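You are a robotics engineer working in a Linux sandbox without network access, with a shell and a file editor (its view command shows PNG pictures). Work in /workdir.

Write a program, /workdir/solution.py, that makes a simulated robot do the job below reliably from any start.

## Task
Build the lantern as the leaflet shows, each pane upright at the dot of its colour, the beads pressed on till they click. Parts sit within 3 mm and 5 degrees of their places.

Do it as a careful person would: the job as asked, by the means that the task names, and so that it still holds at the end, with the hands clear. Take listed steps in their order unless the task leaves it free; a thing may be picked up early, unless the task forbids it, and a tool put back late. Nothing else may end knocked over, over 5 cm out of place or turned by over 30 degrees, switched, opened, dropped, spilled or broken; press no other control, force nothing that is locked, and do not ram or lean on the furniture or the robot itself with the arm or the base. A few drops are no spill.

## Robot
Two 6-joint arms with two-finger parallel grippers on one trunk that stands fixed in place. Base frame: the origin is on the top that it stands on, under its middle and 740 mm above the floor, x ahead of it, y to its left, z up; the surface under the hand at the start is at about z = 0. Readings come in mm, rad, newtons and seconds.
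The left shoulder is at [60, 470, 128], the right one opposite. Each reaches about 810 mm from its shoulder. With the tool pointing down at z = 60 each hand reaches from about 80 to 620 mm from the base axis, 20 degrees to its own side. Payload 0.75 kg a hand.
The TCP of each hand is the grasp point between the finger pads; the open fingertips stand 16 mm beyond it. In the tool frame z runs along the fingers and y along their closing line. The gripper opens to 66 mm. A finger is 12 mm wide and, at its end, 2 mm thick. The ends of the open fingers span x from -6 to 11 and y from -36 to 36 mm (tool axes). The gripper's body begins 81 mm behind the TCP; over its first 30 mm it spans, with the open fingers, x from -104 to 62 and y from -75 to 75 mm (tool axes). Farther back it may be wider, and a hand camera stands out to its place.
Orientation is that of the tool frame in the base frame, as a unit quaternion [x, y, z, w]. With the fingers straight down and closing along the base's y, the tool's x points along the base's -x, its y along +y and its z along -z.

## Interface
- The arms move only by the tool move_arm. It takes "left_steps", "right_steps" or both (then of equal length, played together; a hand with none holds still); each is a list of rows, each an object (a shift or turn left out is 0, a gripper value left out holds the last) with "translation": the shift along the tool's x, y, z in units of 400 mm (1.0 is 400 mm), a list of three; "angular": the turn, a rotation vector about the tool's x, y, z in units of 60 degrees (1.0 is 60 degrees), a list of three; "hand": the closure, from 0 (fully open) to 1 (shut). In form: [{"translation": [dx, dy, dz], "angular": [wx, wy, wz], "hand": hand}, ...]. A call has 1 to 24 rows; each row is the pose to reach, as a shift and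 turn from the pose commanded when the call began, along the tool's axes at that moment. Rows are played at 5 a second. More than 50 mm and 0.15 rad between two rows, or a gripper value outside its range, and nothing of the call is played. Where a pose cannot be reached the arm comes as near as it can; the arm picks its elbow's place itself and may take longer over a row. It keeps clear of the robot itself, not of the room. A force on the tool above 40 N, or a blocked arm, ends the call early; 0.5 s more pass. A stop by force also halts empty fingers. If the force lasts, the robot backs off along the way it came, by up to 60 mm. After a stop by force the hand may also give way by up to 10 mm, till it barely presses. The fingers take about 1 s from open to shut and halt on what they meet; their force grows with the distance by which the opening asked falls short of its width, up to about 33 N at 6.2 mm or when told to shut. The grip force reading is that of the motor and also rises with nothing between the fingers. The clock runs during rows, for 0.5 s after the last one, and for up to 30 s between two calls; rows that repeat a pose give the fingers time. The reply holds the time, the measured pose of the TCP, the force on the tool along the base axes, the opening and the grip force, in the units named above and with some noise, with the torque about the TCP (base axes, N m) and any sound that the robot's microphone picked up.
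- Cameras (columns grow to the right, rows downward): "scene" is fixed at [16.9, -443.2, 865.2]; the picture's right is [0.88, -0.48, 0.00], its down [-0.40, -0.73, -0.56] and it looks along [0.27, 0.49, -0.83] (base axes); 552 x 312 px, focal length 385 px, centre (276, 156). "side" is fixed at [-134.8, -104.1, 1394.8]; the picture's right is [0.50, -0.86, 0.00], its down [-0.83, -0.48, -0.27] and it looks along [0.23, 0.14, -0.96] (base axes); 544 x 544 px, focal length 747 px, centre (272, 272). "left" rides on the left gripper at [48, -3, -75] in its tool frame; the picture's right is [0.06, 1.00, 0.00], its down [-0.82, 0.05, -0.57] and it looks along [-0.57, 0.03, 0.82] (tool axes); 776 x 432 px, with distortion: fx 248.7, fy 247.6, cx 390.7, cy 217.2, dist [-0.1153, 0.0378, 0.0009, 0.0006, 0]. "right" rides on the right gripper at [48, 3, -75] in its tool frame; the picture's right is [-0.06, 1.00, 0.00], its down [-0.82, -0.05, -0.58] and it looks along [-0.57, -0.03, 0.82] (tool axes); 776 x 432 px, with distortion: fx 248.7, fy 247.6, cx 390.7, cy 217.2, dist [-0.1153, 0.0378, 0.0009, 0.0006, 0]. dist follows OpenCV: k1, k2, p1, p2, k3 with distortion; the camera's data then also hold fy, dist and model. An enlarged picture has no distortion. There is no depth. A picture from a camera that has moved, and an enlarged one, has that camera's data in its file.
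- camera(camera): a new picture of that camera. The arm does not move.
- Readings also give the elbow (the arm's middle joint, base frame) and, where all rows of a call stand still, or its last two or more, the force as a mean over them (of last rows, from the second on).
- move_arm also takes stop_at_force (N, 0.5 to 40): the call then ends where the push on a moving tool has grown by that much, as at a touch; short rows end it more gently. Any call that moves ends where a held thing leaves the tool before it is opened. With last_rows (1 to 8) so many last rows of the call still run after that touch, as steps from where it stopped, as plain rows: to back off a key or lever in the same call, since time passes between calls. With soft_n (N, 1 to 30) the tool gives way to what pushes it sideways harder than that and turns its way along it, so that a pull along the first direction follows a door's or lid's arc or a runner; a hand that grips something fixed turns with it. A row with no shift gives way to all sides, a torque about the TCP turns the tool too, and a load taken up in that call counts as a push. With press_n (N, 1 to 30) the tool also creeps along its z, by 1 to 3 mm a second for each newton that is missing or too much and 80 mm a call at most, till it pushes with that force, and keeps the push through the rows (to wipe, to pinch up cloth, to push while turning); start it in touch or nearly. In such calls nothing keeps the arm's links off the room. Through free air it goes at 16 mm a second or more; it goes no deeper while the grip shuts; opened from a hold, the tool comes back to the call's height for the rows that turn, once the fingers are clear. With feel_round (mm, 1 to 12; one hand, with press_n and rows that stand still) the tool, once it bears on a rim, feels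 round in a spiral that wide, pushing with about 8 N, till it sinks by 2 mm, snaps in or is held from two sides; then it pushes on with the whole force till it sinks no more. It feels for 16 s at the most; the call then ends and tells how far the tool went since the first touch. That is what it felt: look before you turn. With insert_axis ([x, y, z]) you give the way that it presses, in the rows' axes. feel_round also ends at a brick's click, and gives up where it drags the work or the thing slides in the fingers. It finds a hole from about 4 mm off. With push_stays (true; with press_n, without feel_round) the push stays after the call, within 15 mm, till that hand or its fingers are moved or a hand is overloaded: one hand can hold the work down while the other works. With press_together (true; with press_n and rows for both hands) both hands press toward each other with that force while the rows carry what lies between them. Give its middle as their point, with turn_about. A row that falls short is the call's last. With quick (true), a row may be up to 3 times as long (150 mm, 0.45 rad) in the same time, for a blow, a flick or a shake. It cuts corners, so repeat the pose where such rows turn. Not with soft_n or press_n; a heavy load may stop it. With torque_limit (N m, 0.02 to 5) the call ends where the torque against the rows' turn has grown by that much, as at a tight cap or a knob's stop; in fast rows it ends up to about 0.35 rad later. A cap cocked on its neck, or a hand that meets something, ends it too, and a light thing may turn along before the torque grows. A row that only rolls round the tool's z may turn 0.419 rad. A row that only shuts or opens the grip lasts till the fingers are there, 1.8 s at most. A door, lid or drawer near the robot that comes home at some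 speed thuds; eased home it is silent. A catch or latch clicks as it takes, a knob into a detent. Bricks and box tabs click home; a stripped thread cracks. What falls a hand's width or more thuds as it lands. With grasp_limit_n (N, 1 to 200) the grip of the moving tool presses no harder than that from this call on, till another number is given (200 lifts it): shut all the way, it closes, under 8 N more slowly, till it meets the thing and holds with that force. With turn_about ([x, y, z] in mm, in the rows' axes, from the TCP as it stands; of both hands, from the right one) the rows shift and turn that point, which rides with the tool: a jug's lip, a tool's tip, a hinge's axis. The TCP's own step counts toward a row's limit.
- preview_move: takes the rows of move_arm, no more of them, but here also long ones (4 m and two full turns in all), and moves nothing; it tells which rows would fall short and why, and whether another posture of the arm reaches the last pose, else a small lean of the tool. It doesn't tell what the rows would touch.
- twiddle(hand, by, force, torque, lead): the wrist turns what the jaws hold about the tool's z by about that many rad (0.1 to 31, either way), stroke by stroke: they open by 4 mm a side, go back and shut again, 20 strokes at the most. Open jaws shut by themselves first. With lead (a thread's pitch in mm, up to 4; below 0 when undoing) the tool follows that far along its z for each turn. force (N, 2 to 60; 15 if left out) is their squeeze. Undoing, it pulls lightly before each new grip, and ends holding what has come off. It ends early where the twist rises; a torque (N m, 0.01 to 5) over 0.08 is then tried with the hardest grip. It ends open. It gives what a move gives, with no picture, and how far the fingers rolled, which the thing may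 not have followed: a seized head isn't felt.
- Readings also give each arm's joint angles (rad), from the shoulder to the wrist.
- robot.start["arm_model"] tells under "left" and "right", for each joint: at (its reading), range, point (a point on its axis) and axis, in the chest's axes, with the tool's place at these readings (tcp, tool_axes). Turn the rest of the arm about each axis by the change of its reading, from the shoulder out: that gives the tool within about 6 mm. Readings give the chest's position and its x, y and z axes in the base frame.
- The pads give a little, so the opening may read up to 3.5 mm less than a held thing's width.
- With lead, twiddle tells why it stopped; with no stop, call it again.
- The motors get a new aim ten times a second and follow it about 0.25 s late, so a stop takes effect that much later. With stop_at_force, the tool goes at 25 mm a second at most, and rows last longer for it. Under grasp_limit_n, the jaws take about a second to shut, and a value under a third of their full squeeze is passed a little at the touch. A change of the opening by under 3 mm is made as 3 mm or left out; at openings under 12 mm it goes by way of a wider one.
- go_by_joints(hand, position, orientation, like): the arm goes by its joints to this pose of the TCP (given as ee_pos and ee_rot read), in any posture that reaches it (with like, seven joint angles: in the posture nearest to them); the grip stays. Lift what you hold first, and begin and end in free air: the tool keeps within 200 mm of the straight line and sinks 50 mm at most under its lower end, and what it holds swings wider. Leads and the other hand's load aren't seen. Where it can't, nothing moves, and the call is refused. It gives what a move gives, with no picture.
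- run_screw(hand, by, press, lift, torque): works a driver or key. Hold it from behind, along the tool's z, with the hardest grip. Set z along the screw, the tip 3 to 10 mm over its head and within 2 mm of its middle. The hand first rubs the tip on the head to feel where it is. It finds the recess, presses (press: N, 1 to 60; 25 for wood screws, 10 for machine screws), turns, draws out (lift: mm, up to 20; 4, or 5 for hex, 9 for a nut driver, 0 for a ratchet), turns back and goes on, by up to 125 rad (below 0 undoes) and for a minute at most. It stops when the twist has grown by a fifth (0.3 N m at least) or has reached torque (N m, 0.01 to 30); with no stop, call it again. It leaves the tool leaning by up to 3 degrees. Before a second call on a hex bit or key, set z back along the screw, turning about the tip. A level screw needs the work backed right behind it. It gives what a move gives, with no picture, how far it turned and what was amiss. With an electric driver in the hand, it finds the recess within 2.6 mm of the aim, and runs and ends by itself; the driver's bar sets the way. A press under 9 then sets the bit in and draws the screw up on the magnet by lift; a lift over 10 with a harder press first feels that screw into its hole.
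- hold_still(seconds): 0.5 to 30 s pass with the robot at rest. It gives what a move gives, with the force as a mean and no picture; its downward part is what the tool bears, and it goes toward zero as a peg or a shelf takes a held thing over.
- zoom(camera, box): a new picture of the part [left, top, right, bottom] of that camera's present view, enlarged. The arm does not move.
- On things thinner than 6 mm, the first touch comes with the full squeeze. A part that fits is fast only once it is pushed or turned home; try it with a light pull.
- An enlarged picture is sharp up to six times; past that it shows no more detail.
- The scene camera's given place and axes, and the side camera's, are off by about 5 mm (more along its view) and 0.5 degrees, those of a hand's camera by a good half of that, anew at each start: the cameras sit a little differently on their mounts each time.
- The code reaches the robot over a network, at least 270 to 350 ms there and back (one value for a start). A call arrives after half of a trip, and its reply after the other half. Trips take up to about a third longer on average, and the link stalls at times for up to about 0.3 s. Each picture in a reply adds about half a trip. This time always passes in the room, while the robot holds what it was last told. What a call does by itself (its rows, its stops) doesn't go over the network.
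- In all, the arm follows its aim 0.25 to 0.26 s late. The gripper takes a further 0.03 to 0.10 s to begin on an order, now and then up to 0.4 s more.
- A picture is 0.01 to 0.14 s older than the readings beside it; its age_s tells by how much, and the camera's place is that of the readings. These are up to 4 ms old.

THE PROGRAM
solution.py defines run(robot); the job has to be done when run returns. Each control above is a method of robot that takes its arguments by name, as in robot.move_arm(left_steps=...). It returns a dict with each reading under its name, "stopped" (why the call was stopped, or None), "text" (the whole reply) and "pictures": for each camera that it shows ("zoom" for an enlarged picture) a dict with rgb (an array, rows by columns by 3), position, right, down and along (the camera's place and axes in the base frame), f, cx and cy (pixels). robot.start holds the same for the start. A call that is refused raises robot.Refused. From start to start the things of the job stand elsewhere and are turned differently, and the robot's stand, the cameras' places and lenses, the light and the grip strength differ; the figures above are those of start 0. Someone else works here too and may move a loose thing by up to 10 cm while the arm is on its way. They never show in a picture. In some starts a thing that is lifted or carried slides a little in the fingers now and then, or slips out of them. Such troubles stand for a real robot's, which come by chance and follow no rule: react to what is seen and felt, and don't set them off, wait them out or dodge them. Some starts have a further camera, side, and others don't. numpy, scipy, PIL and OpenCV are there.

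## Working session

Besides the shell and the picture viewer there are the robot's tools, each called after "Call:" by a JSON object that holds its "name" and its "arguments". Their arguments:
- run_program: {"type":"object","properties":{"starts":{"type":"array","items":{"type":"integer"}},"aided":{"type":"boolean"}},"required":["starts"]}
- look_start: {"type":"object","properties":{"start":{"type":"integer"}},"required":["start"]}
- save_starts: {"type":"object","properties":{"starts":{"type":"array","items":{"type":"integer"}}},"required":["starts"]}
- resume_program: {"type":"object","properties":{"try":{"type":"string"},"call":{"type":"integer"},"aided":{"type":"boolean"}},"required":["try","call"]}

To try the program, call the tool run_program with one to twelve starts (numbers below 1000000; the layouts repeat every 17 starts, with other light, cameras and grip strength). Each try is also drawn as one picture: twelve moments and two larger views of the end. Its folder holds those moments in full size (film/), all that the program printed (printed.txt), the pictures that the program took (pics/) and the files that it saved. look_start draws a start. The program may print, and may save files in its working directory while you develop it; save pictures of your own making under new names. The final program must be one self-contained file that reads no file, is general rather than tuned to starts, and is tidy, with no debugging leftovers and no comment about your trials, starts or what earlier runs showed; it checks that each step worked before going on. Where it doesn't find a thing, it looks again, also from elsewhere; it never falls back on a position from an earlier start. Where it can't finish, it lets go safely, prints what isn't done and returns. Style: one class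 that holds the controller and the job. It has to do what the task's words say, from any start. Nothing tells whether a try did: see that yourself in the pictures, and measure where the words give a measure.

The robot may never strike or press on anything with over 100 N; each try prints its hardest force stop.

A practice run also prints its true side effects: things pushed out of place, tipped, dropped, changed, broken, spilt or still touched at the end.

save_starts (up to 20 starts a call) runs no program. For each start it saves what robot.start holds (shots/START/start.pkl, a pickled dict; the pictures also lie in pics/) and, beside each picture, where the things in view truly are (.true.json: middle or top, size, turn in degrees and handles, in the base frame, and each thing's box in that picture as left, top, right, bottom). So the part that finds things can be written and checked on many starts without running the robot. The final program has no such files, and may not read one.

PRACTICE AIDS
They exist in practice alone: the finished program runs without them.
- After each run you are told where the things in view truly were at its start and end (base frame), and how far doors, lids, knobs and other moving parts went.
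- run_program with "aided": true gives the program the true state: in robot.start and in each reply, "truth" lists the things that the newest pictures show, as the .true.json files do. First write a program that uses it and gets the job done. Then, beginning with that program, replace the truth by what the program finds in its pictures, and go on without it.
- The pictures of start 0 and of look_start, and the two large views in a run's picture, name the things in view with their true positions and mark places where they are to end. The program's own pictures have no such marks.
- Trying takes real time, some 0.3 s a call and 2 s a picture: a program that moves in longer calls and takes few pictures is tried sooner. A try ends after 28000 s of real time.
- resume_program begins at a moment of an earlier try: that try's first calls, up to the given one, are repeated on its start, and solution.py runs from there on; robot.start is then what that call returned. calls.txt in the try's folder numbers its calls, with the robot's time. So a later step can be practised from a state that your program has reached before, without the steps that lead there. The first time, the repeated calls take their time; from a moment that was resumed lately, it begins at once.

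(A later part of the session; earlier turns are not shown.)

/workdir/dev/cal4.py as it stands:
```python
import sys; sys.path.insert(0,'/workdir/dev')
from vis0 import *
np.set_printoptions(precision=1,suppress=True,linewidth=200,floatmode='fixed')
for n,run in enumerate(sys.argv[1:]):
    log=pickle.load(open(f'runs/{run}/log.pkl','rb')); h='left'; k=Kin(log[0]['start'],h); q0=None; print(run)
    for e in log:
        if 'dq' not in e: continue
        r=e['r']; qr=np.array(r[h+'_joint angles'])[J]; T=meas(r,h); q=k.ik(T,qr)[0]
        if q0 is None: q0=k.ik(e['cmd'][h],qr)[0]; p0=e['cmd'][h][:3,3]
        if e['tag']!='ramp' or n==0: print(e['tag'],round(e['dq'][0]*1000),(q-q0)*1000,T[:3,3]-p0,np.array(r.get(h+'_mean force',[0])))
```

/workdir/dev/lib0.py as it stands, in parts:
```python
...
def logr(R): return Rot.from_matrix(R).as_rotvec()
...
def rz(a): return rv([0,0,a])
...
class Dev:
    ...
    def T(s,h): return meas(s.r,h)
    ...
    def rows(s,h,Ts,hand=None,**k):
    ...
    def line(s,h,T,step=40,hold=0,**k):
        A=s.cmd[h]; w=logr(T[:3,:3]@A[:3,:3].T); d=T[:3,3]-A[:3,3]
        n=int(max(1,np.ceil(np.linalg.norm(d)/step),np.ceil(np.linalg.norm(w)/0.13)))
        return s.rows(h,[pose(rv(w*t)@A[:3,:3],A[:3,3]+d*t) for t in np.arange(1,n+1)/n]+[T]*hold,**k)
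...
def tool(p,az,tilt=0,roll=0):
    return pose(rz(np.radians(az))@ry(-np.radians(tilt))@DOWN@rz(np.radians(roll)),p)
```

```bash
cd /workdir; python3 dev/cal4.py 007_start0 007_start15
```

```text
007_start0
ramp 0 [ 5.7  8.7  0.6 -4.6 -1.7  5.4] [-0.8 -1.9 -4.1] [  6.3 -10.5   4.0]
ramp 1 [ 4.4  5.9  8.7 -1.3 -6.2  3.5] [-1.4 -1.1 -5.5] [0]
ramp 2 [4.5 5.5 9.1 6.6 3.6 0.3] [-3.8 -0.4 -6.1] [0]
ramp 3 [4.3 5.7 8.5 6.7 4.0 0.1] [-3.7 -0.4 -6.0] [0]
ramp 4 [ 5.0  3.9 11.7  7.5  1.7  5.2] [-4.3 -0.4 -6.2] [0]
ramp 5 [ 3.7  4.5 10.5 10.8  3.2  3.2] [-4.3 -0.4 -6.1] [0]
ramp 6 [ 4.4  5.1 11.6  7.7  9.8  5.4] [-4.9  0.9 -7.2] [0]
ramp 7 [ 5.2  4.9 11.3 10.7 13.0  8.4] [-6.0  0.8 -7.2] [0]
ramp 8 [ 4.2  4.1 12.5 13.1 11.3  6.0] [-6.0  0.8 -7.2] [0]
ramp 9 [ 4.3  4.6 12.0 15.0 26.1 12.3] [-7.9  2.7 -8.1] [0]
ramp 10 [ 4.7  3.8 13.6 19.2 20.6 13.7] [-8.3  1.6 -8.0] [0]
ramp 11 [ 5.8  4.8 12.7 19.8 22.3 14.6] [-8.8  1.3 -8.2] [0]
ramp 12 [ 8.0  5.1 14.7 20.7 27.9 19.4] [-10.6   1.8  -9.4] [0]
ramp 13 [ 9.6  5.2 15.2 20.2 27.3 21.1] [-11.1   1.4  -9.6] [0]
ramp 14 [ 8.7  4.5 16.3 29.4 26.9 21.2] [-12.3   0.8  -9.6] [0]
ramp 15 [ 9.1  4.1 17.8 29.3 25.7 21.6] [-12.5   0.8  -9.9] [0]
ramp 16 [ 9.2  4.7 19.8 30.3 29.3 21.5] [-13.3   1.5 -11.1] [0]
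ramp 17 [10.7  5.4 20.0 31.4 32.0 25.6] [-14.3   1.4 -11.6] [0]
ramp 18 [13.2  4.9 23.3 31.2 30.9 30.8] [-15.5   1.2 -12.5] [0]
ramp 19 [13.7  5.6 23.6 34.7 41.4 33.5] [-17.4   2.3 -13.5] [0]
ramp 20 [16.9  6.4 23.0 33.8 41.2 36.9] [-18.3   1.4 -13.6] [0]
ramp 19 [17.0  5.9 24.2 33.8 40.4 36.9] [-18.4   1.5 -13.8] [0]
ramp 18 [16.7  6.9 23.0 34.8 42.4 36.5] [-18.5   1.5 -13.9] [0]
ramp 17 [16.9  7.5 22.3 30.4 38.1 34.7] [-17.3   1.1 -13.7] [0]
ramp 16 [16.8  7.2 22.6 30.4 38.0 34.6] [-17.3   1.2 -13.7] [0]
ramp 15 [16.5  6.7 20.5 30.4 39.1 28.1] [-17.1   1.1 -12.8] [0]
ramp 14 [17.2  6.6 20.4 22.4 29.4 30.9] [-15.0   0.3 -12.2] [0]
ramp 13 [17.0  6.8 20.2 22.4 29.4 30.7] [-14.9   0.3 -12.2] [0]
ramp 12 [15.1  7.3 18.9 23.5 21.4 24.0] [-13.3  -0.8 -11.5] [0]
ramp 11 [13.7  7.3 18.0 23.0 25.0 22.8] [-13.0  -0.0 -11.4] [0]
ramp 10 [14.7  7.3 18.3 15.1 19.6 25.2] [-11.6  -0.2 -11.2] [0]
ramp 9 [15.2  7.1 18.1 13.1 21.0 26.1] [-11.6   0.1 -11.1] [0]
ramp 8 [13.2  7.0 16.8 14.8 19.5 22.9] [-10.8  -0.0 -10.5] [0]
ramp 7 [ 9.6  6.1 16.5 15.9 20.6 19.1] [ -9.8   1.0 -10.1] [0]
ramp 6 [ 9.3  6.7 15.9  5.9 19.1 18.9] [ -7.9   1.8 -10.1] [0]
ramp 5 [ 8.9  6.9 10.1  6.1 20.2 17.5] [-7.2  1.1 -8.1] [0]
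ramp 4 [ 8.0  6.1  9.6  9.0 19.0  5.3] [-7.2  0.8 -7.5] [0]
ramp 3 [ 6.1  4.9 10.5  8.0  6.4  1.7] [-5.1 -0.3 -6.5] [0]
ramp 2 [ 4.3  5.0  9.4  8.6  7.4 -0.3] [-4.5  0.1 -6.2] [0]
ramp 1 [ 3.0  4.1  8.6  6.2  3.8 -1.1] [-3.2  0.1 -5.3] [0]
ramp 0 [ 1.9  4.0  8.1  8.0  1.7 -5.3] [-2.8 -0.2 -4.9] [0]
ramp -1 [ 1.7  2.5  7.7 -2.3 -2.6 -3.6] [-0.7  0.4 -3.8] [0]
ramp -2 [ 1.5  2.3  7.7 -2.3 -2.3 -3.7] [-0.7  0.5 -3.7] [0]
ramp -3 [-0.2 -1.2  8.0  0.7 -4.7 -8.7] [-0.5  0.6 -2.1] [0]
ramp -4 [ -2.5  -0.3   5.8  -1.3  -4.2 -10.7] [ 0.9  1.1 -1.7] [0]
ramp -5 [ -3.1  -2.4   7.9  -9.4  -7.1 -10.6] [ 2.3  2.2 -1.3] [0]
ramp -6 [ -3.0  -1.6   6.1  -9.4 -10.6 -10.5] [ 2.9  1.3 -0.8] [0]
ramp -7 [ -4.0  -1.9   3.4 -10.4 -11.3 -14.1] [3.8 1.2 0.4] [0]
ramp -8 [ -6.1  -3.5   4.6 -10.5 -12.6 -16.1] [4.5 1.9 0.8] [0]
ramp -9 [ -6.9  -2.7   1.5 -10.2 -10.4 -17.0] [4.9 1.9 1.4] [0]
ramp -10 [ -7.6  -1.9  -2.9 -22.1 -14.2 -21.0] [7.9 2.1 3.0] [0]
ramp -11 [ -7.2  -3.0  -2.4 -23.5 -15.5 -18.5] [8.0 2.1 3.4] [0]
ramp -12 [ -8.5  -4.0  -2.3 -23.4 -16.7 -22.6] [8.5 2.4 3.9] [0]
ramp -13 [-10.3  -4.8  -7.4 -22.4 -19.9 -25.5] [9.9 1.6 6.4] [0]
ramp -14 [-11.7  -5.6  -7.4 -24.2 -24.3 -28.3] [11.1  1.6  7.1] [0]
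ramp -15 [-14.5  -6.5  -6.7 -22.9 -24.4 -32.3] [11.8  2.4  7.3] [0]
ramp -16 [-15.6  -7.3  -7.5 -23.9 -26.3 -35.0] [12.6  2.5  8.1] [0]
ramp -17 [-16.3  -7.3  -9.0 -34.7 -28.9 -34.5] [14.9  3.3  8.9] [0]
ramp -18 [-16.6  -8.8 -11.1 -34.3 -30.0 -35.9] [15.2  3.0 10.5] [0]
ramp -19 [-17.8  -9.6 -10.3 -34.3 -31.6 -38.9] [15.7  3.3 10.7] [0]
ramp -20 [-19.5 -12.8 -11.7 -37.3 -39.2 -39.1] [17.5  3.1 13.3] [0]
ramp -19 [-20.2 -13.1 -12.0 -34.5 -39.6 -43.1] [17.4  2.9 13.6] [0]
ramp -18 [-19.8 -13.0 -12.9 -30.2 -34.0 -42.7] [16.1  3.0 13.4] [0]
ramp -17 [-19.7 -13.5 -12.6 -30.2 -33.8 -42.6] [16.0  3.1 13.5] [0]
ramp -16 [-20.2 -13.7 -12.9 -26.6 -35.1 -41.9] [15.8  2.6 13.8] [0]
ramp -15 [-20.4 -12.6 -14.7 -30.9 -19.5 -30.6] [15.1  5.1 12.8] [0]
ramp -14 [-18.3 -14.1 -13.3 -32.7 -21.1 -28.1] [14.5  4.8 13.1] [0]
ramp -13 [-17.6 -13.5 -14.4 -33.0 -20.6 -27.4] [14.4  4.5 13.2] [0]
ramp -12 [-18.3 -13.0 -15.0 -23.3 -20.5 -29.9] [13.3  3.5 13.1] [0]
ramp -11 [-14.8 -12.5 -15.2 -26.7 -19.9 -25.8] [12.5  2.9 12.9] [0]
ramp -10 [-15.1 -14.1 -12.9 -18.7 -17.6 -24.8] [10.8  2.9 12.6] [0]
ramp -9 [-14.9 -13.5 -12.7 -18.2 -16.7 -22.9] [10.6  2.9 12.2] [0]
ramp -8 [-11.1 -12.5 -12.2 -19.2  -7.0 -17.1] [ 8.3  3.4 10.8] [0]
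ramp -7 [ -8.8 -11.9 -13.4 -18.1  -7.6 -15.9] [ 7.5  2.3 11.0] [0]
ramp -6 [ -7.8 -12.2 -12.4 -19.6  -5.2 -13.7] [ 7.0  2.7 10.6] [0]
ramp -5 [ -8.2 -12.7 -10.1 -10.4  -7.2 -13.9] [ 5.7  1.9 10.1] [0]
ramp -4 [ -8.5 -12.3  -6.4  -6.8  -8.3 -13.9] [5.0 1.9 8.6] [0]
ramp -3 [ -7.6 -12.7  -4.8  -8.1  -6.8 -12.8] [4.5 2.3 8.1] [0]
ramp -2 [ -6.7 -13.8  -2.9  -9.3  -3.3  -7.2] [3.7 3.1 7.6] [0]
ramp -1 [ -5.1 -12.3  -5.3  -9.2  -0.3  -4.6] [3.1 2.6 7.6] [0]
ramp 0 [ -6.0 -11.6  -2.4  -2.7   4.2  -4.0] [1.7 3.2 5.9] [0]
uni 0 [ -6.3 -10.6  -5.8  -0.2   3.0  -2.9] [2.0 2.2 6.8] [0]
uni 0 [-1.0 -9.6 -4.6 -4.7  2.7 -3.1] [0.7 1.3 5.9] [0]
uni 0 [ -5.0 -11.8  -2.6  -4.1   1.2  -7.3] [1.9 2.6 6.3] [0]
uni 0 [ -4.4 -15.6   0.8  -1.9   2.3  -5.3] [0.6 3.2 6.7] [0]
uni 0 [ -8.7 -14.0   2.7   2.5  -0.4 -10.4] [1.7 3.6 5.4] [0]
uni 0 [ -7.3  -6.9  -5.4  -1.4   2.6 -10.1] [2.8 2.3 5.0] [0]
uni 0 [-5.6 -9.5 -6.2 -2.0  3.3 -3.7] [2.1 2.1 6.4] [0]
uni 0 [ -1.3 -11.9  -3.1  -3.0   2.4  -2.0] [0.3 1.6 6.4] [0]
unifast 0 [ -1.9 -14.4  -1.7  -4.7   0.0  -2.2] [0.7 2.0 7.2] [0]
unifast 0 [ -6.7 -17.8   2.8   0.2  -0.0  -9.7] [1.0 3.7 7.1] [0]
unifast 0 [ -1.2 -16.7  -1.7  -5.0   2.4  -1.5] [0.1 2.4 8.1] [0]
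unifast 0 [ -4.4 -15.3   6.6  -1.0  -6.5  -5.4] [0.8 2.6 5.0] [0]
unifast 0 [ -4.4 -17.8   5.8  -0.6  -3.0  -7.3] [0.3 3.2 6.2] [0]
unifast 0 [ -3.2 -15.6   3.0  -1.1  -2.4  -6.0] [0.3 2.4 6.2] [0]
unifast 0 [-5.9 -9.1 -5.2 -4.3  5.6 -5.3] [2.2 2.9 5.7] [0]
unifast 0 [ -6.4 -10.0  -7.1  -5.2  -2.7  -4.8] [3.6 1.7 7.4] [0]
uni- 0 [ 1.6  6.9 14.3  3.1  6.4 -2.9] [-3.0  1.9 -8.8] [0]
uni- 0 [ 0.9  7.5 13.1  3.5  4.3  0.9] [-2.4  1.5 -8.5] [0]
uni- 0 [ 1.0  8.5  9.7  6.6 10.1 -6.9] [-3.1  1.4 -8.1] [0]
uni- 0 [ 5.8  8.9  7.9 -2.2  9.7  8.8] [-3.3  0.7 -7.6] [0]
uni- 0 [ 4.7 10.8 11.6  2.5  5.1 -2.3] [-3.4  0.2 -9.5] [0]
uni- 0 [ 3.6  9.3 10.8 -0.2  6.4 -1.2] [-2.7  1.0 -8.6] [0]
uni- 0 [ 3.6  8.0 15.8  2.8  0.8  2.8] [-3.2  0.7 -9.5] [0]
uni- 0 [ 4.6  2.5 19.0  1.5  1.3  4.1] [-4.1  1.6 -8.2] [0]
dith2 0 [-3.7 -4.6  7.0  2.2  3.3 -3.5] [-0.4  2.7 -0.7] [0]
dith2 0 [-3.8 -5.3 -1.6 -2.9  6.3 -5.4] [1.0 2.5 2.6] [0]
dith2 0 [ 0.2 -1.2  2.3  1.2  4.8 -1.2] [-1.1  1.0 -0.6] [0]
dith2 0 [ 2.6 -5.2  4.6 -0.5  0.0  0.6] [-1.7  0.5  0.7] [0]
dith2 0 [-1.0 -3.4  7.8  0.3  3.9 -0.4] [-1.2  2.3 -1.6] [0]
dith2 0 [-4.2 -3.6 10.2  0.5  4.4 -3.6] [-0.4  3.6 -2.4] [0]
dith1 0 [-1.1 -3.6  1.9 -0.9 -0.7  1.5] [0.2 0.9 1.0] [0]
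dith1 0 [ 2.2  1.0  0.1  1.0  9.0 -1.9] [-1.9  0.6 -1.1] [0]
dith1 0 [-0.6 -3.5  4.7 -4.1  2.6 -1.9] [-0.2  2.0 -0.3] [0]
dith1 0 [-1.5 -2.8  3.8 -1.0  8.3 -2.5] [-0.8  2.6 -0.7] [0]
dith1 0 [ 2.3 -4.1  6.6 -1.9  2.4 -1.2] [-1.8  1.3 -0.7] [0]
dith1 0 [ 1.6 -3.7  3.2  0.2  4.4 -2.3] [-1.7  1.0  0.2] [0]
007_start15
uni 0 [-1.9 -9.1 -4.5 -5.3  4.7 -3.9] [0.9 1.9 5.5] [0]
uni 0 [ -4.6 -10.7  -1.8  -0.4  -0.8  -3.0] [1.4 1.8 5.6] [0]
uni 0 [-5.1 -9.5 -5.1 -1.3  2.3 -7.9] [1.8 1.9 6.1] [0]
uni 0 [ -5.8 -10.9  -5.7  -5.1   1.4  -6.0] [2.7 2.4 7.0] [0]
uni 0 [ -2.6 -10.2  -4.2  -6.9   2.1  -4.3] [1.6 2.0 6.1] [0]
uni 0 [-3.1 -8.9 -7.0 -6.7  3.5 -4.9] [2.0 1.8 6.4] [0]
uni 0 [-6.6 -9.8 -3.1 -2.5  3.1 -4.6] [2.2 2.9 5.4] [0]
uni 0 [-3.6 -9.8 -6.3 -7.8  1.8 -3.4] [2.4 2.0 6.7] [0]
unifast 0 [ -1.1  -7.4 -11.5  -9.2   9.2   2.1] [1.6 1.6 7.0] [0]
unifast 0 [ -0.2 -11.1  -1.6  -1.2  -3.2   1.6] [0.1 0.4 5.9] [0]
unifast 0 [ -2.0 -12.0  -0.3  -7.5  -0.3  -1.9] [1.2 2.3 5.6] [0]
unifast 0 [ -3.3 -11.1  -3.0  -7.6  -0.0  -4.9] [2.0 2.2 6.2] [0]
unifast 0 [ -2.8 -11.7  -6.4  -5.3   4.7  -3.1] [1.3 2.1 7.4] [0]
unifast 0 [ -3.5 -13.3  -4.8  -2.6   3.6  -7.0] [1.0 2.2 7.6] [0]
unifast 0 [ -3.6 -13.2  -2.0  -7.0   0.8  -8.1] [1.7 2.7 6.7] [0]
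unifast 0 [-3.4 -8.7 -6.6 -5.7  4.7 -5.4] [1.8 2.0 6.1] [0]
uni- 0 [ 6.5 10.1  7.3 -2.5  4.8  9.4] [-2.8 -0.4 -7.6] [0]
uni- 0 [ 6.9 12.4  7.7 -3.5  4.7 10.0] [-2.7 -0.5 -8.8] [0]
uni- 0 [ 7.3 10.3 12.7 -3.7  1.7 10.5] [-3.2 -0.1 -9.5] [0]
uni- 0 [ 5.5 11.5  7.0  0.1  7.3  6.2] [-3.0 -0.2 -8.3] [0]
uni- 0 [ 4.9 12.8  8.5  2.9  8.0  0.5] [-3.4 -0.1 -9.5] [0]
uni- 0 [ 4.8 12.0  9.7 -3.0  5.8  3.4] [-2.4  0.5 -9.4] [0]
uni- 0 [ 5.5 15.8  4.1 -0.2 10.1  8.0] [-2.7 -0.5 -9.4] [0]
uni- 0 [ 4.8 12.8  7.1 -1.7  1.9  6.7] [-1.8 -0.7 -8.6] [0]
dith2 0 [ 0.4 -0.5 -2.1 -3.0  5.6  1.6] [-0.1  0.8  0.6] [0]
dith2 0 [ 1.5  0.5 -1.7 -4.0  7.0  1.1] [-0.5  0.8 -0.1] [0]
dith2 0 [ 2.2  3.0  1.8 -0.9  8.2  3.9] [-1.6  0.8 -2.6] [0]
dith2 0 [ 0.4  0.9  1.4 -2.0  6.9  1.4] [-0.7  1.3 -1.4] [0]
dith2 0 [ 1.2 -1.8  3.7 -3.3  5.6  2.5] [-1.1  1.6 -0.9] [0]
dith2 0 [ 0.8  0.7 -3.8 -6.0  5.2  2.5] [0.5 0.6 0.7] [0]
dith1 0 [ 0.3  0.7 -1.8 -4.0  5.0 -2.9] [0.2 0.8 0.0] [0]
dith1 0 [ 0.1 -1.2  4.1 -2.0  1.9  1.2] [-0.5  1.2 -1.1] [0]
dith1 0 [ 0.4 -0.6  2.6 -4.4  1.8 -0.9] [ 0.0  1.1 -0.8] [0]
dith1 0 [ 0.4 -1.1 -0.1 -1.1  3.3  1.3] [-0.4  0.6  0.3] [0]
dith1 0 [ 1.6 -1.9  1.8 -7.7  3.0  1.0] [-0.1  1.3  0.0] [0]
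dith1 0 [ 1.6 -1.1  1.1 -2.0  0.3 -0.1] [-0.5  0.1  0.1] [0]
```

```bash
cd /workdir; cat > solution.py <<'E'
import sys; sys.path.insert(0,'/workdir/dev')
from lib0 import *
np.set_printoptions(precision=1,suppress=True,linewidth=200,floatmode='fixed')
def run(robot):
    d=Dev(robot); h='left'; k=d.kin[h]
    d.line('right',tool([330,-470,300],0))
    T0=tool([330,100,230],-54,20)
    d.line(h,T0,hold=2)
    A=rz(np.radians(-54))
    def show(tag):
        r=d.r; print(tag,r['time'],(d.T(h)[:3,3]-T0[:3,3])@A,logr(d.T(h)[:3,:3]@T0[:3,:3].T)@A*1000,np.array(r.get(h+'_mean force',r[h+'_wrist_force']))@A,np.array(r[h+'_torque'])@A*100,r['stopped'])
    def at(r=0,t=0,z=0): T=T0.copy(); T[:3,3]+=A@[r,t,z]; return T
    d.rows(h,[at(s*(-1)**i,s*(-1)**i,s*(-1)**(i//2)) for i,s in enumerate(np.r_[np.linspace(8,1,20),0,0])]); show('dith')
    for i in range(12): d.rows(h,[T0]*4); show('zero4')
    for i in range(4): d.r=robot.hold_still(seconds=1); show('hold')
    for i in range(4): d.rows(h,[T0]*24); show('zero24')
    for i in range(8): d.rows(h,[at(z=20),at(z=20),at(z=20),at(z=10),T0,T0,T0]); show('down')
    for i in range(8): d.rows(h,[at(z=20),at(z=20)]+[at(z=z) for z in np.linspace(20,0,20)]+[T0]); show('slowdown')
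    for i in range(8):
        d.rows(h,[at(z=20),at(z=20)]); d.rows(h,[T0],stop_at_force=30); show('saf')
    for i in range(16): d.rows(h,[at(z=-i-1)]); show('step %d'%(-i-1))
    for i in range(4):
        d.rows(h,[at(z=20),at(z=20)]); d.rows(h,[at(z=10),T0],soft_n=10); show('soft')
    d.rows(h,[at(z=40)]*2)
    for i in range(4): d.rows(h,[at(z=40)]*3,press_n=2,insert_axis=[float(x) for x in T0[:3,:3].T@[0,0,-1]]); show('press'); print(d.r['text'][-300:] if i==0 else '')
E
```

```text
(no output)
```

Call:
{"name": "run_program", "arguments": {"starts": [0]}}

```text
start 0: the program ran to its end; ended at 180 s after 84 calls; force stops 0; side effects: none; picture: runs/008_start0/film.png
truly, at the start (base frame, mm): lantern base middle [320.0, 52.0, 62.0], turned 156.0 degrees; battery tea light middle [261.0, 355.0, 18.0], turned 102.0 degrees; grooved post middle [165.0, 96.0, 45.0], turned -75.0 degrees; grooved post middle [85.0, 229.0, 45.0], turned 174.0 degrees; grooved post middle [268.0, 280.0, 45.0], turned 59.0 degrees; grooved post middle [344.0, 208.0, 45.0], turned -125.0 degrees; lantern pane middle [238.0, -161.0, 51.0], turned -5.0 degrees; lantern pane middle [228.0, -263.0, 51.0], turned -5.0 degrees; lantern pane middle [242.0, -114.0, 51.0], turned -5.0 degrees; lantern pane middle [233.0, -214.0, 51.0], turned -5.0 degrees; lantern roof middle [357.0, 515.0, 21.0], turned 36.0 degrees; cap bead middle [140.0, 6.0, 9.0], turned -158.0 degrees; cap bead middle [86.0, -159.0, 9.0], turned -105.0 degrees; cap bead middle [124.0, -33.0, 9.0], turned -102.0 degrees; cap bead middle [193.0, -39.0, 9.0], turned -4.0 degrees; slotted block middle [235.0, -187.0, 11.0], turned -95.0 degrees
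truly, at the end (base frame, mm): lantern base middle [320.0, 52.0, 62.0], turned 156.0 degrees; battery tea light middle [261.0, 355.0, 18.0], turned 102.0 degrees; grooved post middle [165.0, 96.0, 45.0], turned -75.0 degrees; grooved post middle [85.0, 229.0, 45.0], turned 174.0 degrees; grooved post middle [268.0, 280.0, 45.0], turned 59.0 degrees; grooved post middle [344.0, 208.0, 45.0], turned -125.0 degrees; lantern pane middle [238.0, -161.0, 51.0], turned -5.0 degrees; lantern pane middle [228.0, -263.0, 51.0], turned -5.0 degrees; lantern pane middle [242.0, -114.0, 51.0], turned -5.0 degrees; lantern pane middle [233.0, -214.0, 51.0], turned -5.0 degrees; lantern roof middle [357.0, 515.0, 21.0], turned 36.0 degrees; cap bead middle [140.0, 6.0, 9.0], turned -158.0 degrees; cap bead middle [86.0, -159.0, 9.0], turned -105.0 degrees; cap bead middle [124.0, -33.0, 9.0], turned -102.0 degrees; cap bead middle [193.0, -39.0, 9.0], turned -4.0 degrees; leaflet middle [564.0, 2.0, 133.0], turned -85.0 degrees
  0.3 -0.1] [ 0.9 -2.6 -0.1] [ 7.9 -0.5  4.3] [ 1.5 17.4  6.0] None
saf 145.5 [-0.8  0.3  2.1] [ 1.8 -4.3  0.1] [6.1 0.6 5.5] [ 1.8 16.0 -1.0] None
step -1 146.6 [-0.8  0.3  1.9] [ 1.8 -4.3  0.1] [4.2 0.7 4.5] [-0.5 21.4 -4.0] None
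step -2 147.6 [-0.5  0.2  0.8] [ 1.8 -4.3  0.1] [5.3 0.6 4.0] [ 1.2 23.8  5.0] None
step -3 148.7 [-0.4  0.4 -0.2] [ 1.8 -4.3  0.1] [5.6 0.1 5.5] [ 1.7 21.0  2.0] None
step -4 149.7 [-0.4  0.4 -0.4] [ 1.8 -4.3  0.1] [5.1 0.5 4.5] [ 1.3 18.8  3.0] None
step -5 150.9 [-0.6  0.8 -1.8] [ 1.8 -4.3  0.1] [ 6.4 -1.1  4.5] [ 4.0 15.7 -2.0] None
step -6 151.9 [-0.3  0.4 -2.5] [ 0.9 -7.0 -0.1] [ 5.8 -0.2  5.1] [ 1.8 16.0 -2.0] None
step -7 153.0 [-0.3  0.5 -3.2] [ 0.9 -7.0 -0.1] [6.1 0.1 4.4] [-1.7 19.8  2.0] None
step -8 154.0 [-0.2  0.4 -3.7] [ 0.9 -7.0 -0.1] [6.1 0.8 4.7] [-2.1 17.6  5.0] None
step -9 155.1 [-0.2  0.4 -5.2] [ 0.9 -7.0 -0.1] [5.1 0.2 4.4] [ 5.4 15.9  5.0] None
step -10 156.2 [-0.2  0.4 -5.6] [ 0.9 -7.0 -0.1] [5.5 0.6 4.9] [ 3.2 16.2  4.0] None
step -11 157.2 [-0.4  0.4 -6.8] [ 0.9 -7.0 -0.1] [ 5.1 -0.6  4.6] [-0.7 17.8  3.0] None
step -12 158.3 [-0.3  0.5 -7.6] [ 0.9 -7.0 -0.1] [ 5.3 -0.4  4.2] [ 5.9 16.7  6.0] None
step -13 159.3 [-0.8  0.7 -8.6] [ 1.8 -4.3  0.1] [ 2.0 -0.8  3.3] [ 2.2 13.2  7.0] None
step -14 160.4 [-0.2  0.6 -8.7] [ 0.9 -7.0 -0.1] [ 4.6 -0.9  4.0] [ 3.8 12.1  8.0] None
step -15 161.5 [ 0.2  0.7 -8.9] [  2.4 -10.6   2.0] [ 2.7 -0.1  4.2] [ 6.5 17.5  8.0] None
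step -16 162.6 [ -0.1   0.5 -11.0] [ 1.8 -8.7  0.1] [ 4.4 -0.7  3.7] [-0.0 13.6  7.0] None
soft 165.1 [-0.3  0.3  9.3] [ 2.0 -9.0 -0.8] [ 4.0 -0.7  4.8] [ 2.6 15.4  8.0] None
soft 167.6 [-0.8  0.4  8.4] [ 2.1 -4.1 -1.7] [ 7.7 -0.0  4.8] [-2.0 12.6 -5.0] None
soft 170.1 [-1.3  0.7  7.9] [ 1.2 -2.4 -1.9] [8.1 0.1 4.5] [-3.2 16.0  0.0] None
soft 172.9 [-1.6  0.3  7.7] [ 2.1  0.3 -1.7] [9.1 0.8 4.4] [ -2.1  17.6 -12.0] None
press 175.6 [-1.6  0.0 47.4] [ 2.3 -8.9 -2.6] [-5.3  0.1 -1.8] [ 1.9 19.6 -6.0] None
: 65.9
right_gripper_force: 0.1
right_joint angles: [-0.01, -0.264, 0.0, 1.616, 0.019, 1.791, -0.005]
right_elbow: [39.1, -469.9, 432.9]
left joints allow a turn about the tool's z of: [2.967, -2.967]
chest position: [-0.0, -0.0, 128.2]
chest axes: [[1.0, 0.0, 0.0], [0.0, 1.0, 0.0], [0.0, 0.0, 1.0]]
press 177.1 [-0.7  0.2 42.6] [ 2.3 -8.9 -2.6] [ 4.4 -0.0  5.5] [ 0.4 15.8 -7.0] None

press 178.5 [-0.9  0.1 35.8] [ 2.3 -4.5 -2.6] [5.5 0.5 5.3] [ 1.3 18.8 -8.0] None

press 180.0 [-0.4  0.1 30.7] [ 1.2 -2.4 -1.9] [7.1 0.5 5.2] [ 4.3 17.9 -7.0] None
```

```bash
cd /workdir; cat runs/008_start0/printed.txt
```

```text
dith 10.5 [-1.1  0.2 -1.4] [ 1.9  5.0 -0.8] [-4.0  0.9 -4.3] [ -1.2 -15.2  -1.0] None
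zero4 12.2 [-1.0  0.1 -1.1] [ 2.0  4.7 -1.7] [-4.1  0.1 -3.3] [  2.4 -15.4   0.0] None
zero4 13.8 [-0.9  0.1 -0.9] [ 2.0  4.7 -1.7] [-3.8  0.4 -3.2] [  1.2 -12.0   1.0] None
zero4 15.5 [-1.0  0.3 -1.0] [ 2.0  4.7 -1.7] [-3.1 -0.0 -2.7] [-2.3  5.4 -2.0] None
zero4 17.1 [-1.0  0.3 -0.9] [ 2.0  4.7 -1.7] [-0.3  0.2 -0.7] [-1.6  1.2 -3.0] None
zero4 18.8 [-1.0  0.2 -0.8] [ 1.2  2.0 -1.9] [-0.2  0.1 -0.6] [-1.6  1.2  0.0] None
zero4 20.4 [-1.0  0.2 -0.7] [ 1.2  2.0 -1.9] [-0.3  0.1 -0.3] [ 3.0 -1.0  0.0] None
zero4 22.1 [-1.0  0.2 -0.6] [ 1.2  2.0 -1.9] [-0.1  0.2 -0.5] [-0.1  5.0 -3.0] None
zero4 23.7 [-1.0  0.2 -0.6] [ 1.2  2.0 -1.9] [-0.1  0.3 -0.5] [-0.8  0.6 -2.0] None
zero4 25.4 [-0.9  0.1 -0.5] [ 1.2  2.0 -1.9] [-0.1 -0.0 -0.5] [-0.8  0.6 -1.0] None
zero4 27.1 [-0.6  0.2 -0.4] [ 1.2  2.0 -1.9] [ 0.1  0.5 -0.2] [ 0.8 -0.6 -2.0] None
zero4 28.7 [-0.6  0.2 -0.4] [ 1.2  2.0 -1.9] [-0.0  0.2 -0.4] [-5.0 -0.1 -1.0] None
zero4 30.4 [-0.6  0.2 -0.3] [ 1.2  2.0 -1.9] [-0.1  0.2 -0.3] [-4.9  3.5 -1.0] None
hold 32.2 [-0.5  0.1 -0.3] [ 1.2  2.0 -1.9] [ 0.1  0.0 -0.3] [ 0.4 -2.8  1.0] None
hold 34.1 [-0.5  0.1 -0.2] [ 2.1  0.3 -1.7] [ 0.1  0.2 -0.1] [-2.1  4.0 -1.0] None
hold 35.9 [-0.5  0.1 -0.2] [ 2.1  0.3 -1.7] [ 0.0  0.4 -0.2] [ 1.0  3.0 -1.0] None
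hold 37.8 [-0.5  0.1 -0.2] [ 2.1  0.3 -1.7] [-0.0  0.0 -0.1] [0.4 2.2 0.0] None
zero24 43.5 [-0.5  0.1 -0.1] [ 2.1  0.3 -1.7] [ 0.2  0.2 -0.1] [ 3.6 -0.1  1.0] None
zero24 49.1 [-0.5 -0.0  0.0] [ 2.1  0.3 -1.7] [ 0.3  0.1 -0.2] [ 2.6 -3.2  1.0] None
zero24 54.8 [-0.5 -0.0  0.1] [ 2.1  0.3 -1.7] [ 0.1  0.1 -0.1] [ 1.4  0.2 -1.0] None
zero24 60.4 [-0.5 -0.0  0.1] [ 2.1  0.3 -1.7] [ 0.2 -0.0  0.1] [-0.1 -3.6 -3.0] None
down 62.7 [-0.3 -0.2  3.1] [ 1.2 -2.4 -1.9] [7.9 0.4 4.4] [ 1.3 18.8 -1.0] None
down 64.9 [-1.3 -0.1 -1.5] [ 2.0  4.7 -1.7] [10.4  0.5  4.2] [ -0.7  17.8 -10.0] None
down 67.2 [-0.4 -0.1  1.2] [ 1.2 -2.4 -1.9] [ 7.8 -0.0  4.5] [-1.8 16.2  1.0] None
down 69.4 [-0.2 -0.2  2.3] [ 1.8 -4.3  0.1] [ 7.1 -0.5  4.5] [ 4.6 16.5 10.0] None
down 71.7 [-0.1 -0.2  2.0] [ 2.3 -4.5 -2.6] [ 7.1 -1.2  4.5] [ 6.2 15.3 10.0] None
down 73.9 [ 0.0 -0.1  2.8] [ 2.1 -4.1 -1.7] [7.2 0.2 4.5] [-2.9 18.2 -4.0] None
down 76.2 [-0.9 -0.1  1.0] [ 2.1  0.3 -1.7] [ 8.8 -0.1  4.4] [-0.7 17.8  1.0] None
down 78.5 [-0.9  0.0  0.8] [ 1.2 -2.4 -1.9] [ 8.4 -0.4  4.3] [ 2.1 18.2  2.0] None
slowdown 83.9 [0.2 0.1 3.1] [ 0.9 -7.0 -0.1] [ 6.8 -0.1  4.5] [ 0.9 16.6  0.0] None
slowdown 89.4 [0.1 0.1 3.1] [ 1.8 -4.3  0.1] [6.1 0.1 5.1] [ 1.9 19.6 -3.0] None
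slowdown 94.8 [0.1 0.2 4.5] [ 0.9 -7.0 -0.1] [5.5 0.6 4.2] [-2.4 15.4  2.0] None
slowdown 100.3 [-0.7  0.2  1.6] [ 2.1 -4.1 -1.7] [ 6.2 -0.0  4.8] [ 0.4 15.8  6.0] None
slowdown 105.8 [-0.0  0.5  3.0] [ 1.8 -4.3  0.1] [ 6.9 -0.1  3.9] [ 2.3 16.8 -1.0] None
slowdown 111.2 [-0.1  0.4  3.4] [ 1.8 -4.3  0.1] [6.5 0.6 4.0] [-3.8 15.1 -7.0] None
slowdown 116.7 [0.2 0.3 3.5] [ 2.3 -8.9 -2.6] [5.6 0.2 4.7] [-1.4 13.4  3.0] None
slowdown 122.2 [-0.1  0.2  2.9] [ 0.3 -5.0 -2.0] [6.5 0.3 4.8] [ 0.5 19.4 -1.0] None
saf 125.1 [-0.3  0.2  3.2] [ 0.0 -5.2 -0.3] [ 6.8 -0.2  4.2] [ 1.2 15.2  1.0] None
saf 128.0 [0.9 0.4 4.6] [  1.1 -11.7  -1.0] [ 3.9 -0.0  5.4] [-5.9 19.1 -3.0] None
saf 130.9 [0.4 0.4 2.4] [ 1.8 -8.7  0.1] [ 4.1 -0.3  5.1] [-0.7 17.8  3.0] None
saf 133.9 [-0.6  0.5  0.3] [ 2.7 -1.7  0.2] [7.9 0.3 4.4] [ 0.1 17.2  1.0] None
saf 136.8 [-1.2  0.2 -1.7] [1.6 0.4 0.9] [9.3 0.7 3.6] [-3.0 14.6 -4.0] None
saf 139.7 [-1.6  0.2  1.2] [ 1.2  2.0 -1.9] [10.5 -0.9  3.7] [ 0.4 15.8  4.0] None
saf 142.6 [-1.3  0.3 -0.1] [ 0.9 -2.6 -0.1] [ 7.9 -0.5  4.3] [ 1.5 17.4  6.0] None
saf 145.5 [-0.8  0.3  2.1] [ 1.8 -4.3  0.1] [6.1 0.6 5.5] [ 1.8 16.0 -1.0] None
step -1 146.6 [-0.8  0.3  1.9] [ 1.8 -4.3  0.1] [4.2 0.7 4.5] [-0.5 21.4 -4.0] None
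step -2 147.6 [-0.5  0.2  0.8] [ 1.8 -4.3  0.1] [5.3 0.6 4.0] [ 1.2 23.8  5.0] None
step -3 148.7 [-0.4  0.4 -0.2] [ 1.8 -4.3  0.1] [5.6 0.1 5.5] [ 1.7 21.0  2.0] None
step -4 149.7 [-0.4  0.4 -0.4] [ 1.8 -4.3  0.1] [5.1 0.5 4.5] [ 1.3 18.8  3.0] None
step -5 150.9 [-0.6  0.8 -1.8] [ 1.8 -4.3  0.1] [ 6.4 -1.1  4.5] [ 4.0 15.7 -2.0] None
step -6 151.9 [-0.3  0.4 -2.5] [ 0.9 -7.0 -0.1] [ 5.8 -0.2  5.1] [ 1.8 16.0 -2.0] None
step -7 153.0 [-0.3  0.5 -3.2] [ 0.9 -7.0 -0.1] [6.1 0.1 4.4] [-1.7 19.8  2.0] None
step -8 154.0 [-0.2  0.4 -3.7] [ 0.9 -7.0 -0.1] [6.1 0.8 4.7] [-2.1 17.6  5.0] None
step -9 155.1 [-0.2  0.4 -5.2] [ 0.9 -7.0 -0.1] [5.1 0.2 4.4] [ 5.4 15.9  5.0] None
step -10 156.2 [-0.2  0.4 -5.6] [ 0.9 -7.0 -0.1] [5.5 0.6 4.9] [ 3.2 16.2  4.0] None
step -11 157.2 [-0.4  0.4 -6.8] [ 0.9 -7.0 -0.1] [ 5.1 -0.6  4.6] [-0.7 17.8  3.0] None
step -12 158.3 [-0.3  0.5 -7.6] [ 0.9 -7.0 -0.1] [ 5.3 -0.4  4.2] [ 5.9 16.7  6.0] None
step -13 159.3 [-0.8  0.7 -8.6] [ 1.8 -4.3  0.1] [ 2.0 -0.8  3.3] [ 2.2 13.2  7.0] None
step -14 160.4 [-0.2  0.6 -8.7] [ 0.9 -7.0 -0.1] [ 4.6 -0.9  4.0] [ 3.8 12.1  8.0] None
step -15 161.5 [ 0.2  0.7 -8.9] [  2.4 -10.6   2.0] [ 2.7 -0.1  4.2] [ 6.5 17.5  8.0] None
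step -16 162.6 [ -0.1   0.5 -11.0] [ 1.8 -8.7  0.1] [ 4.4 -0.7  3.7] [-0.0 13.6  7.0] None
soft 165.1 [-0.3  0.3  9.3] [ 2.0 -9.0 -0.8] [ 4.0 -0.7  4.8] [ 2.6 15.4  8.0] None
soft 167.6 [-0.8  0.4  8.4] [ 2.1 -4.1 -1.7] [ 7.7 -0.0  4.8] [-2.0 12.6 -5.0] None
soft 170.1 [-1.3  0.7  7.9] [ 1.2 -2.4 -1.9] [8.1 0.1 4.5] [-3.2 16.0  0.0] None
soft 172.9 [-1.6  0.3  7.7] [ 2.1  0.3 -1.7] [9.1 0.8 4.4] [ -2.1  17.6 -12.0] None
press 175.6 [-1.6  0.0 47.4] [ 2.3 -8.9 -2.6] [-5.3  0.1 -1.8] [ 1.9 19.6 -6.0] None
: 65.9
right_gripper_force: 0.1
right_joint angles: [-0.01, -0.264, 0.0, 1.616, 0.019, 1.791, -0.005]
right_elbow: [39.1, -469.9, 432.9]
left joints allow a turn about the tool's z of: [2.967, -2.967]
chest position: [-0.0, -0.0, 128.2]
chest axes: [[1.0, 0.0, 0.0], [0.0, 1.0, 0.0], [0.0, 0.0, 1.0]]
press 177.1 [-0.7  0.2 42.6] [ 2.3 -8.9 -2.6] [ 4.4 -0.0  5.5] [ 0.4 15.8 -7.0] None

press 178.5 [-0.9  0.1 35.8] [ 2.3 -4.5 -2.6] [5.5 0.5 5.3] [ 1.3 18.8 -8.0] None

press 180.0 [-0.4  0.1 30.7] [ 1.2 -2.4 -1.9] [7.1 0.5 5.2] [ 4.3 17.9 -7.0] None
```

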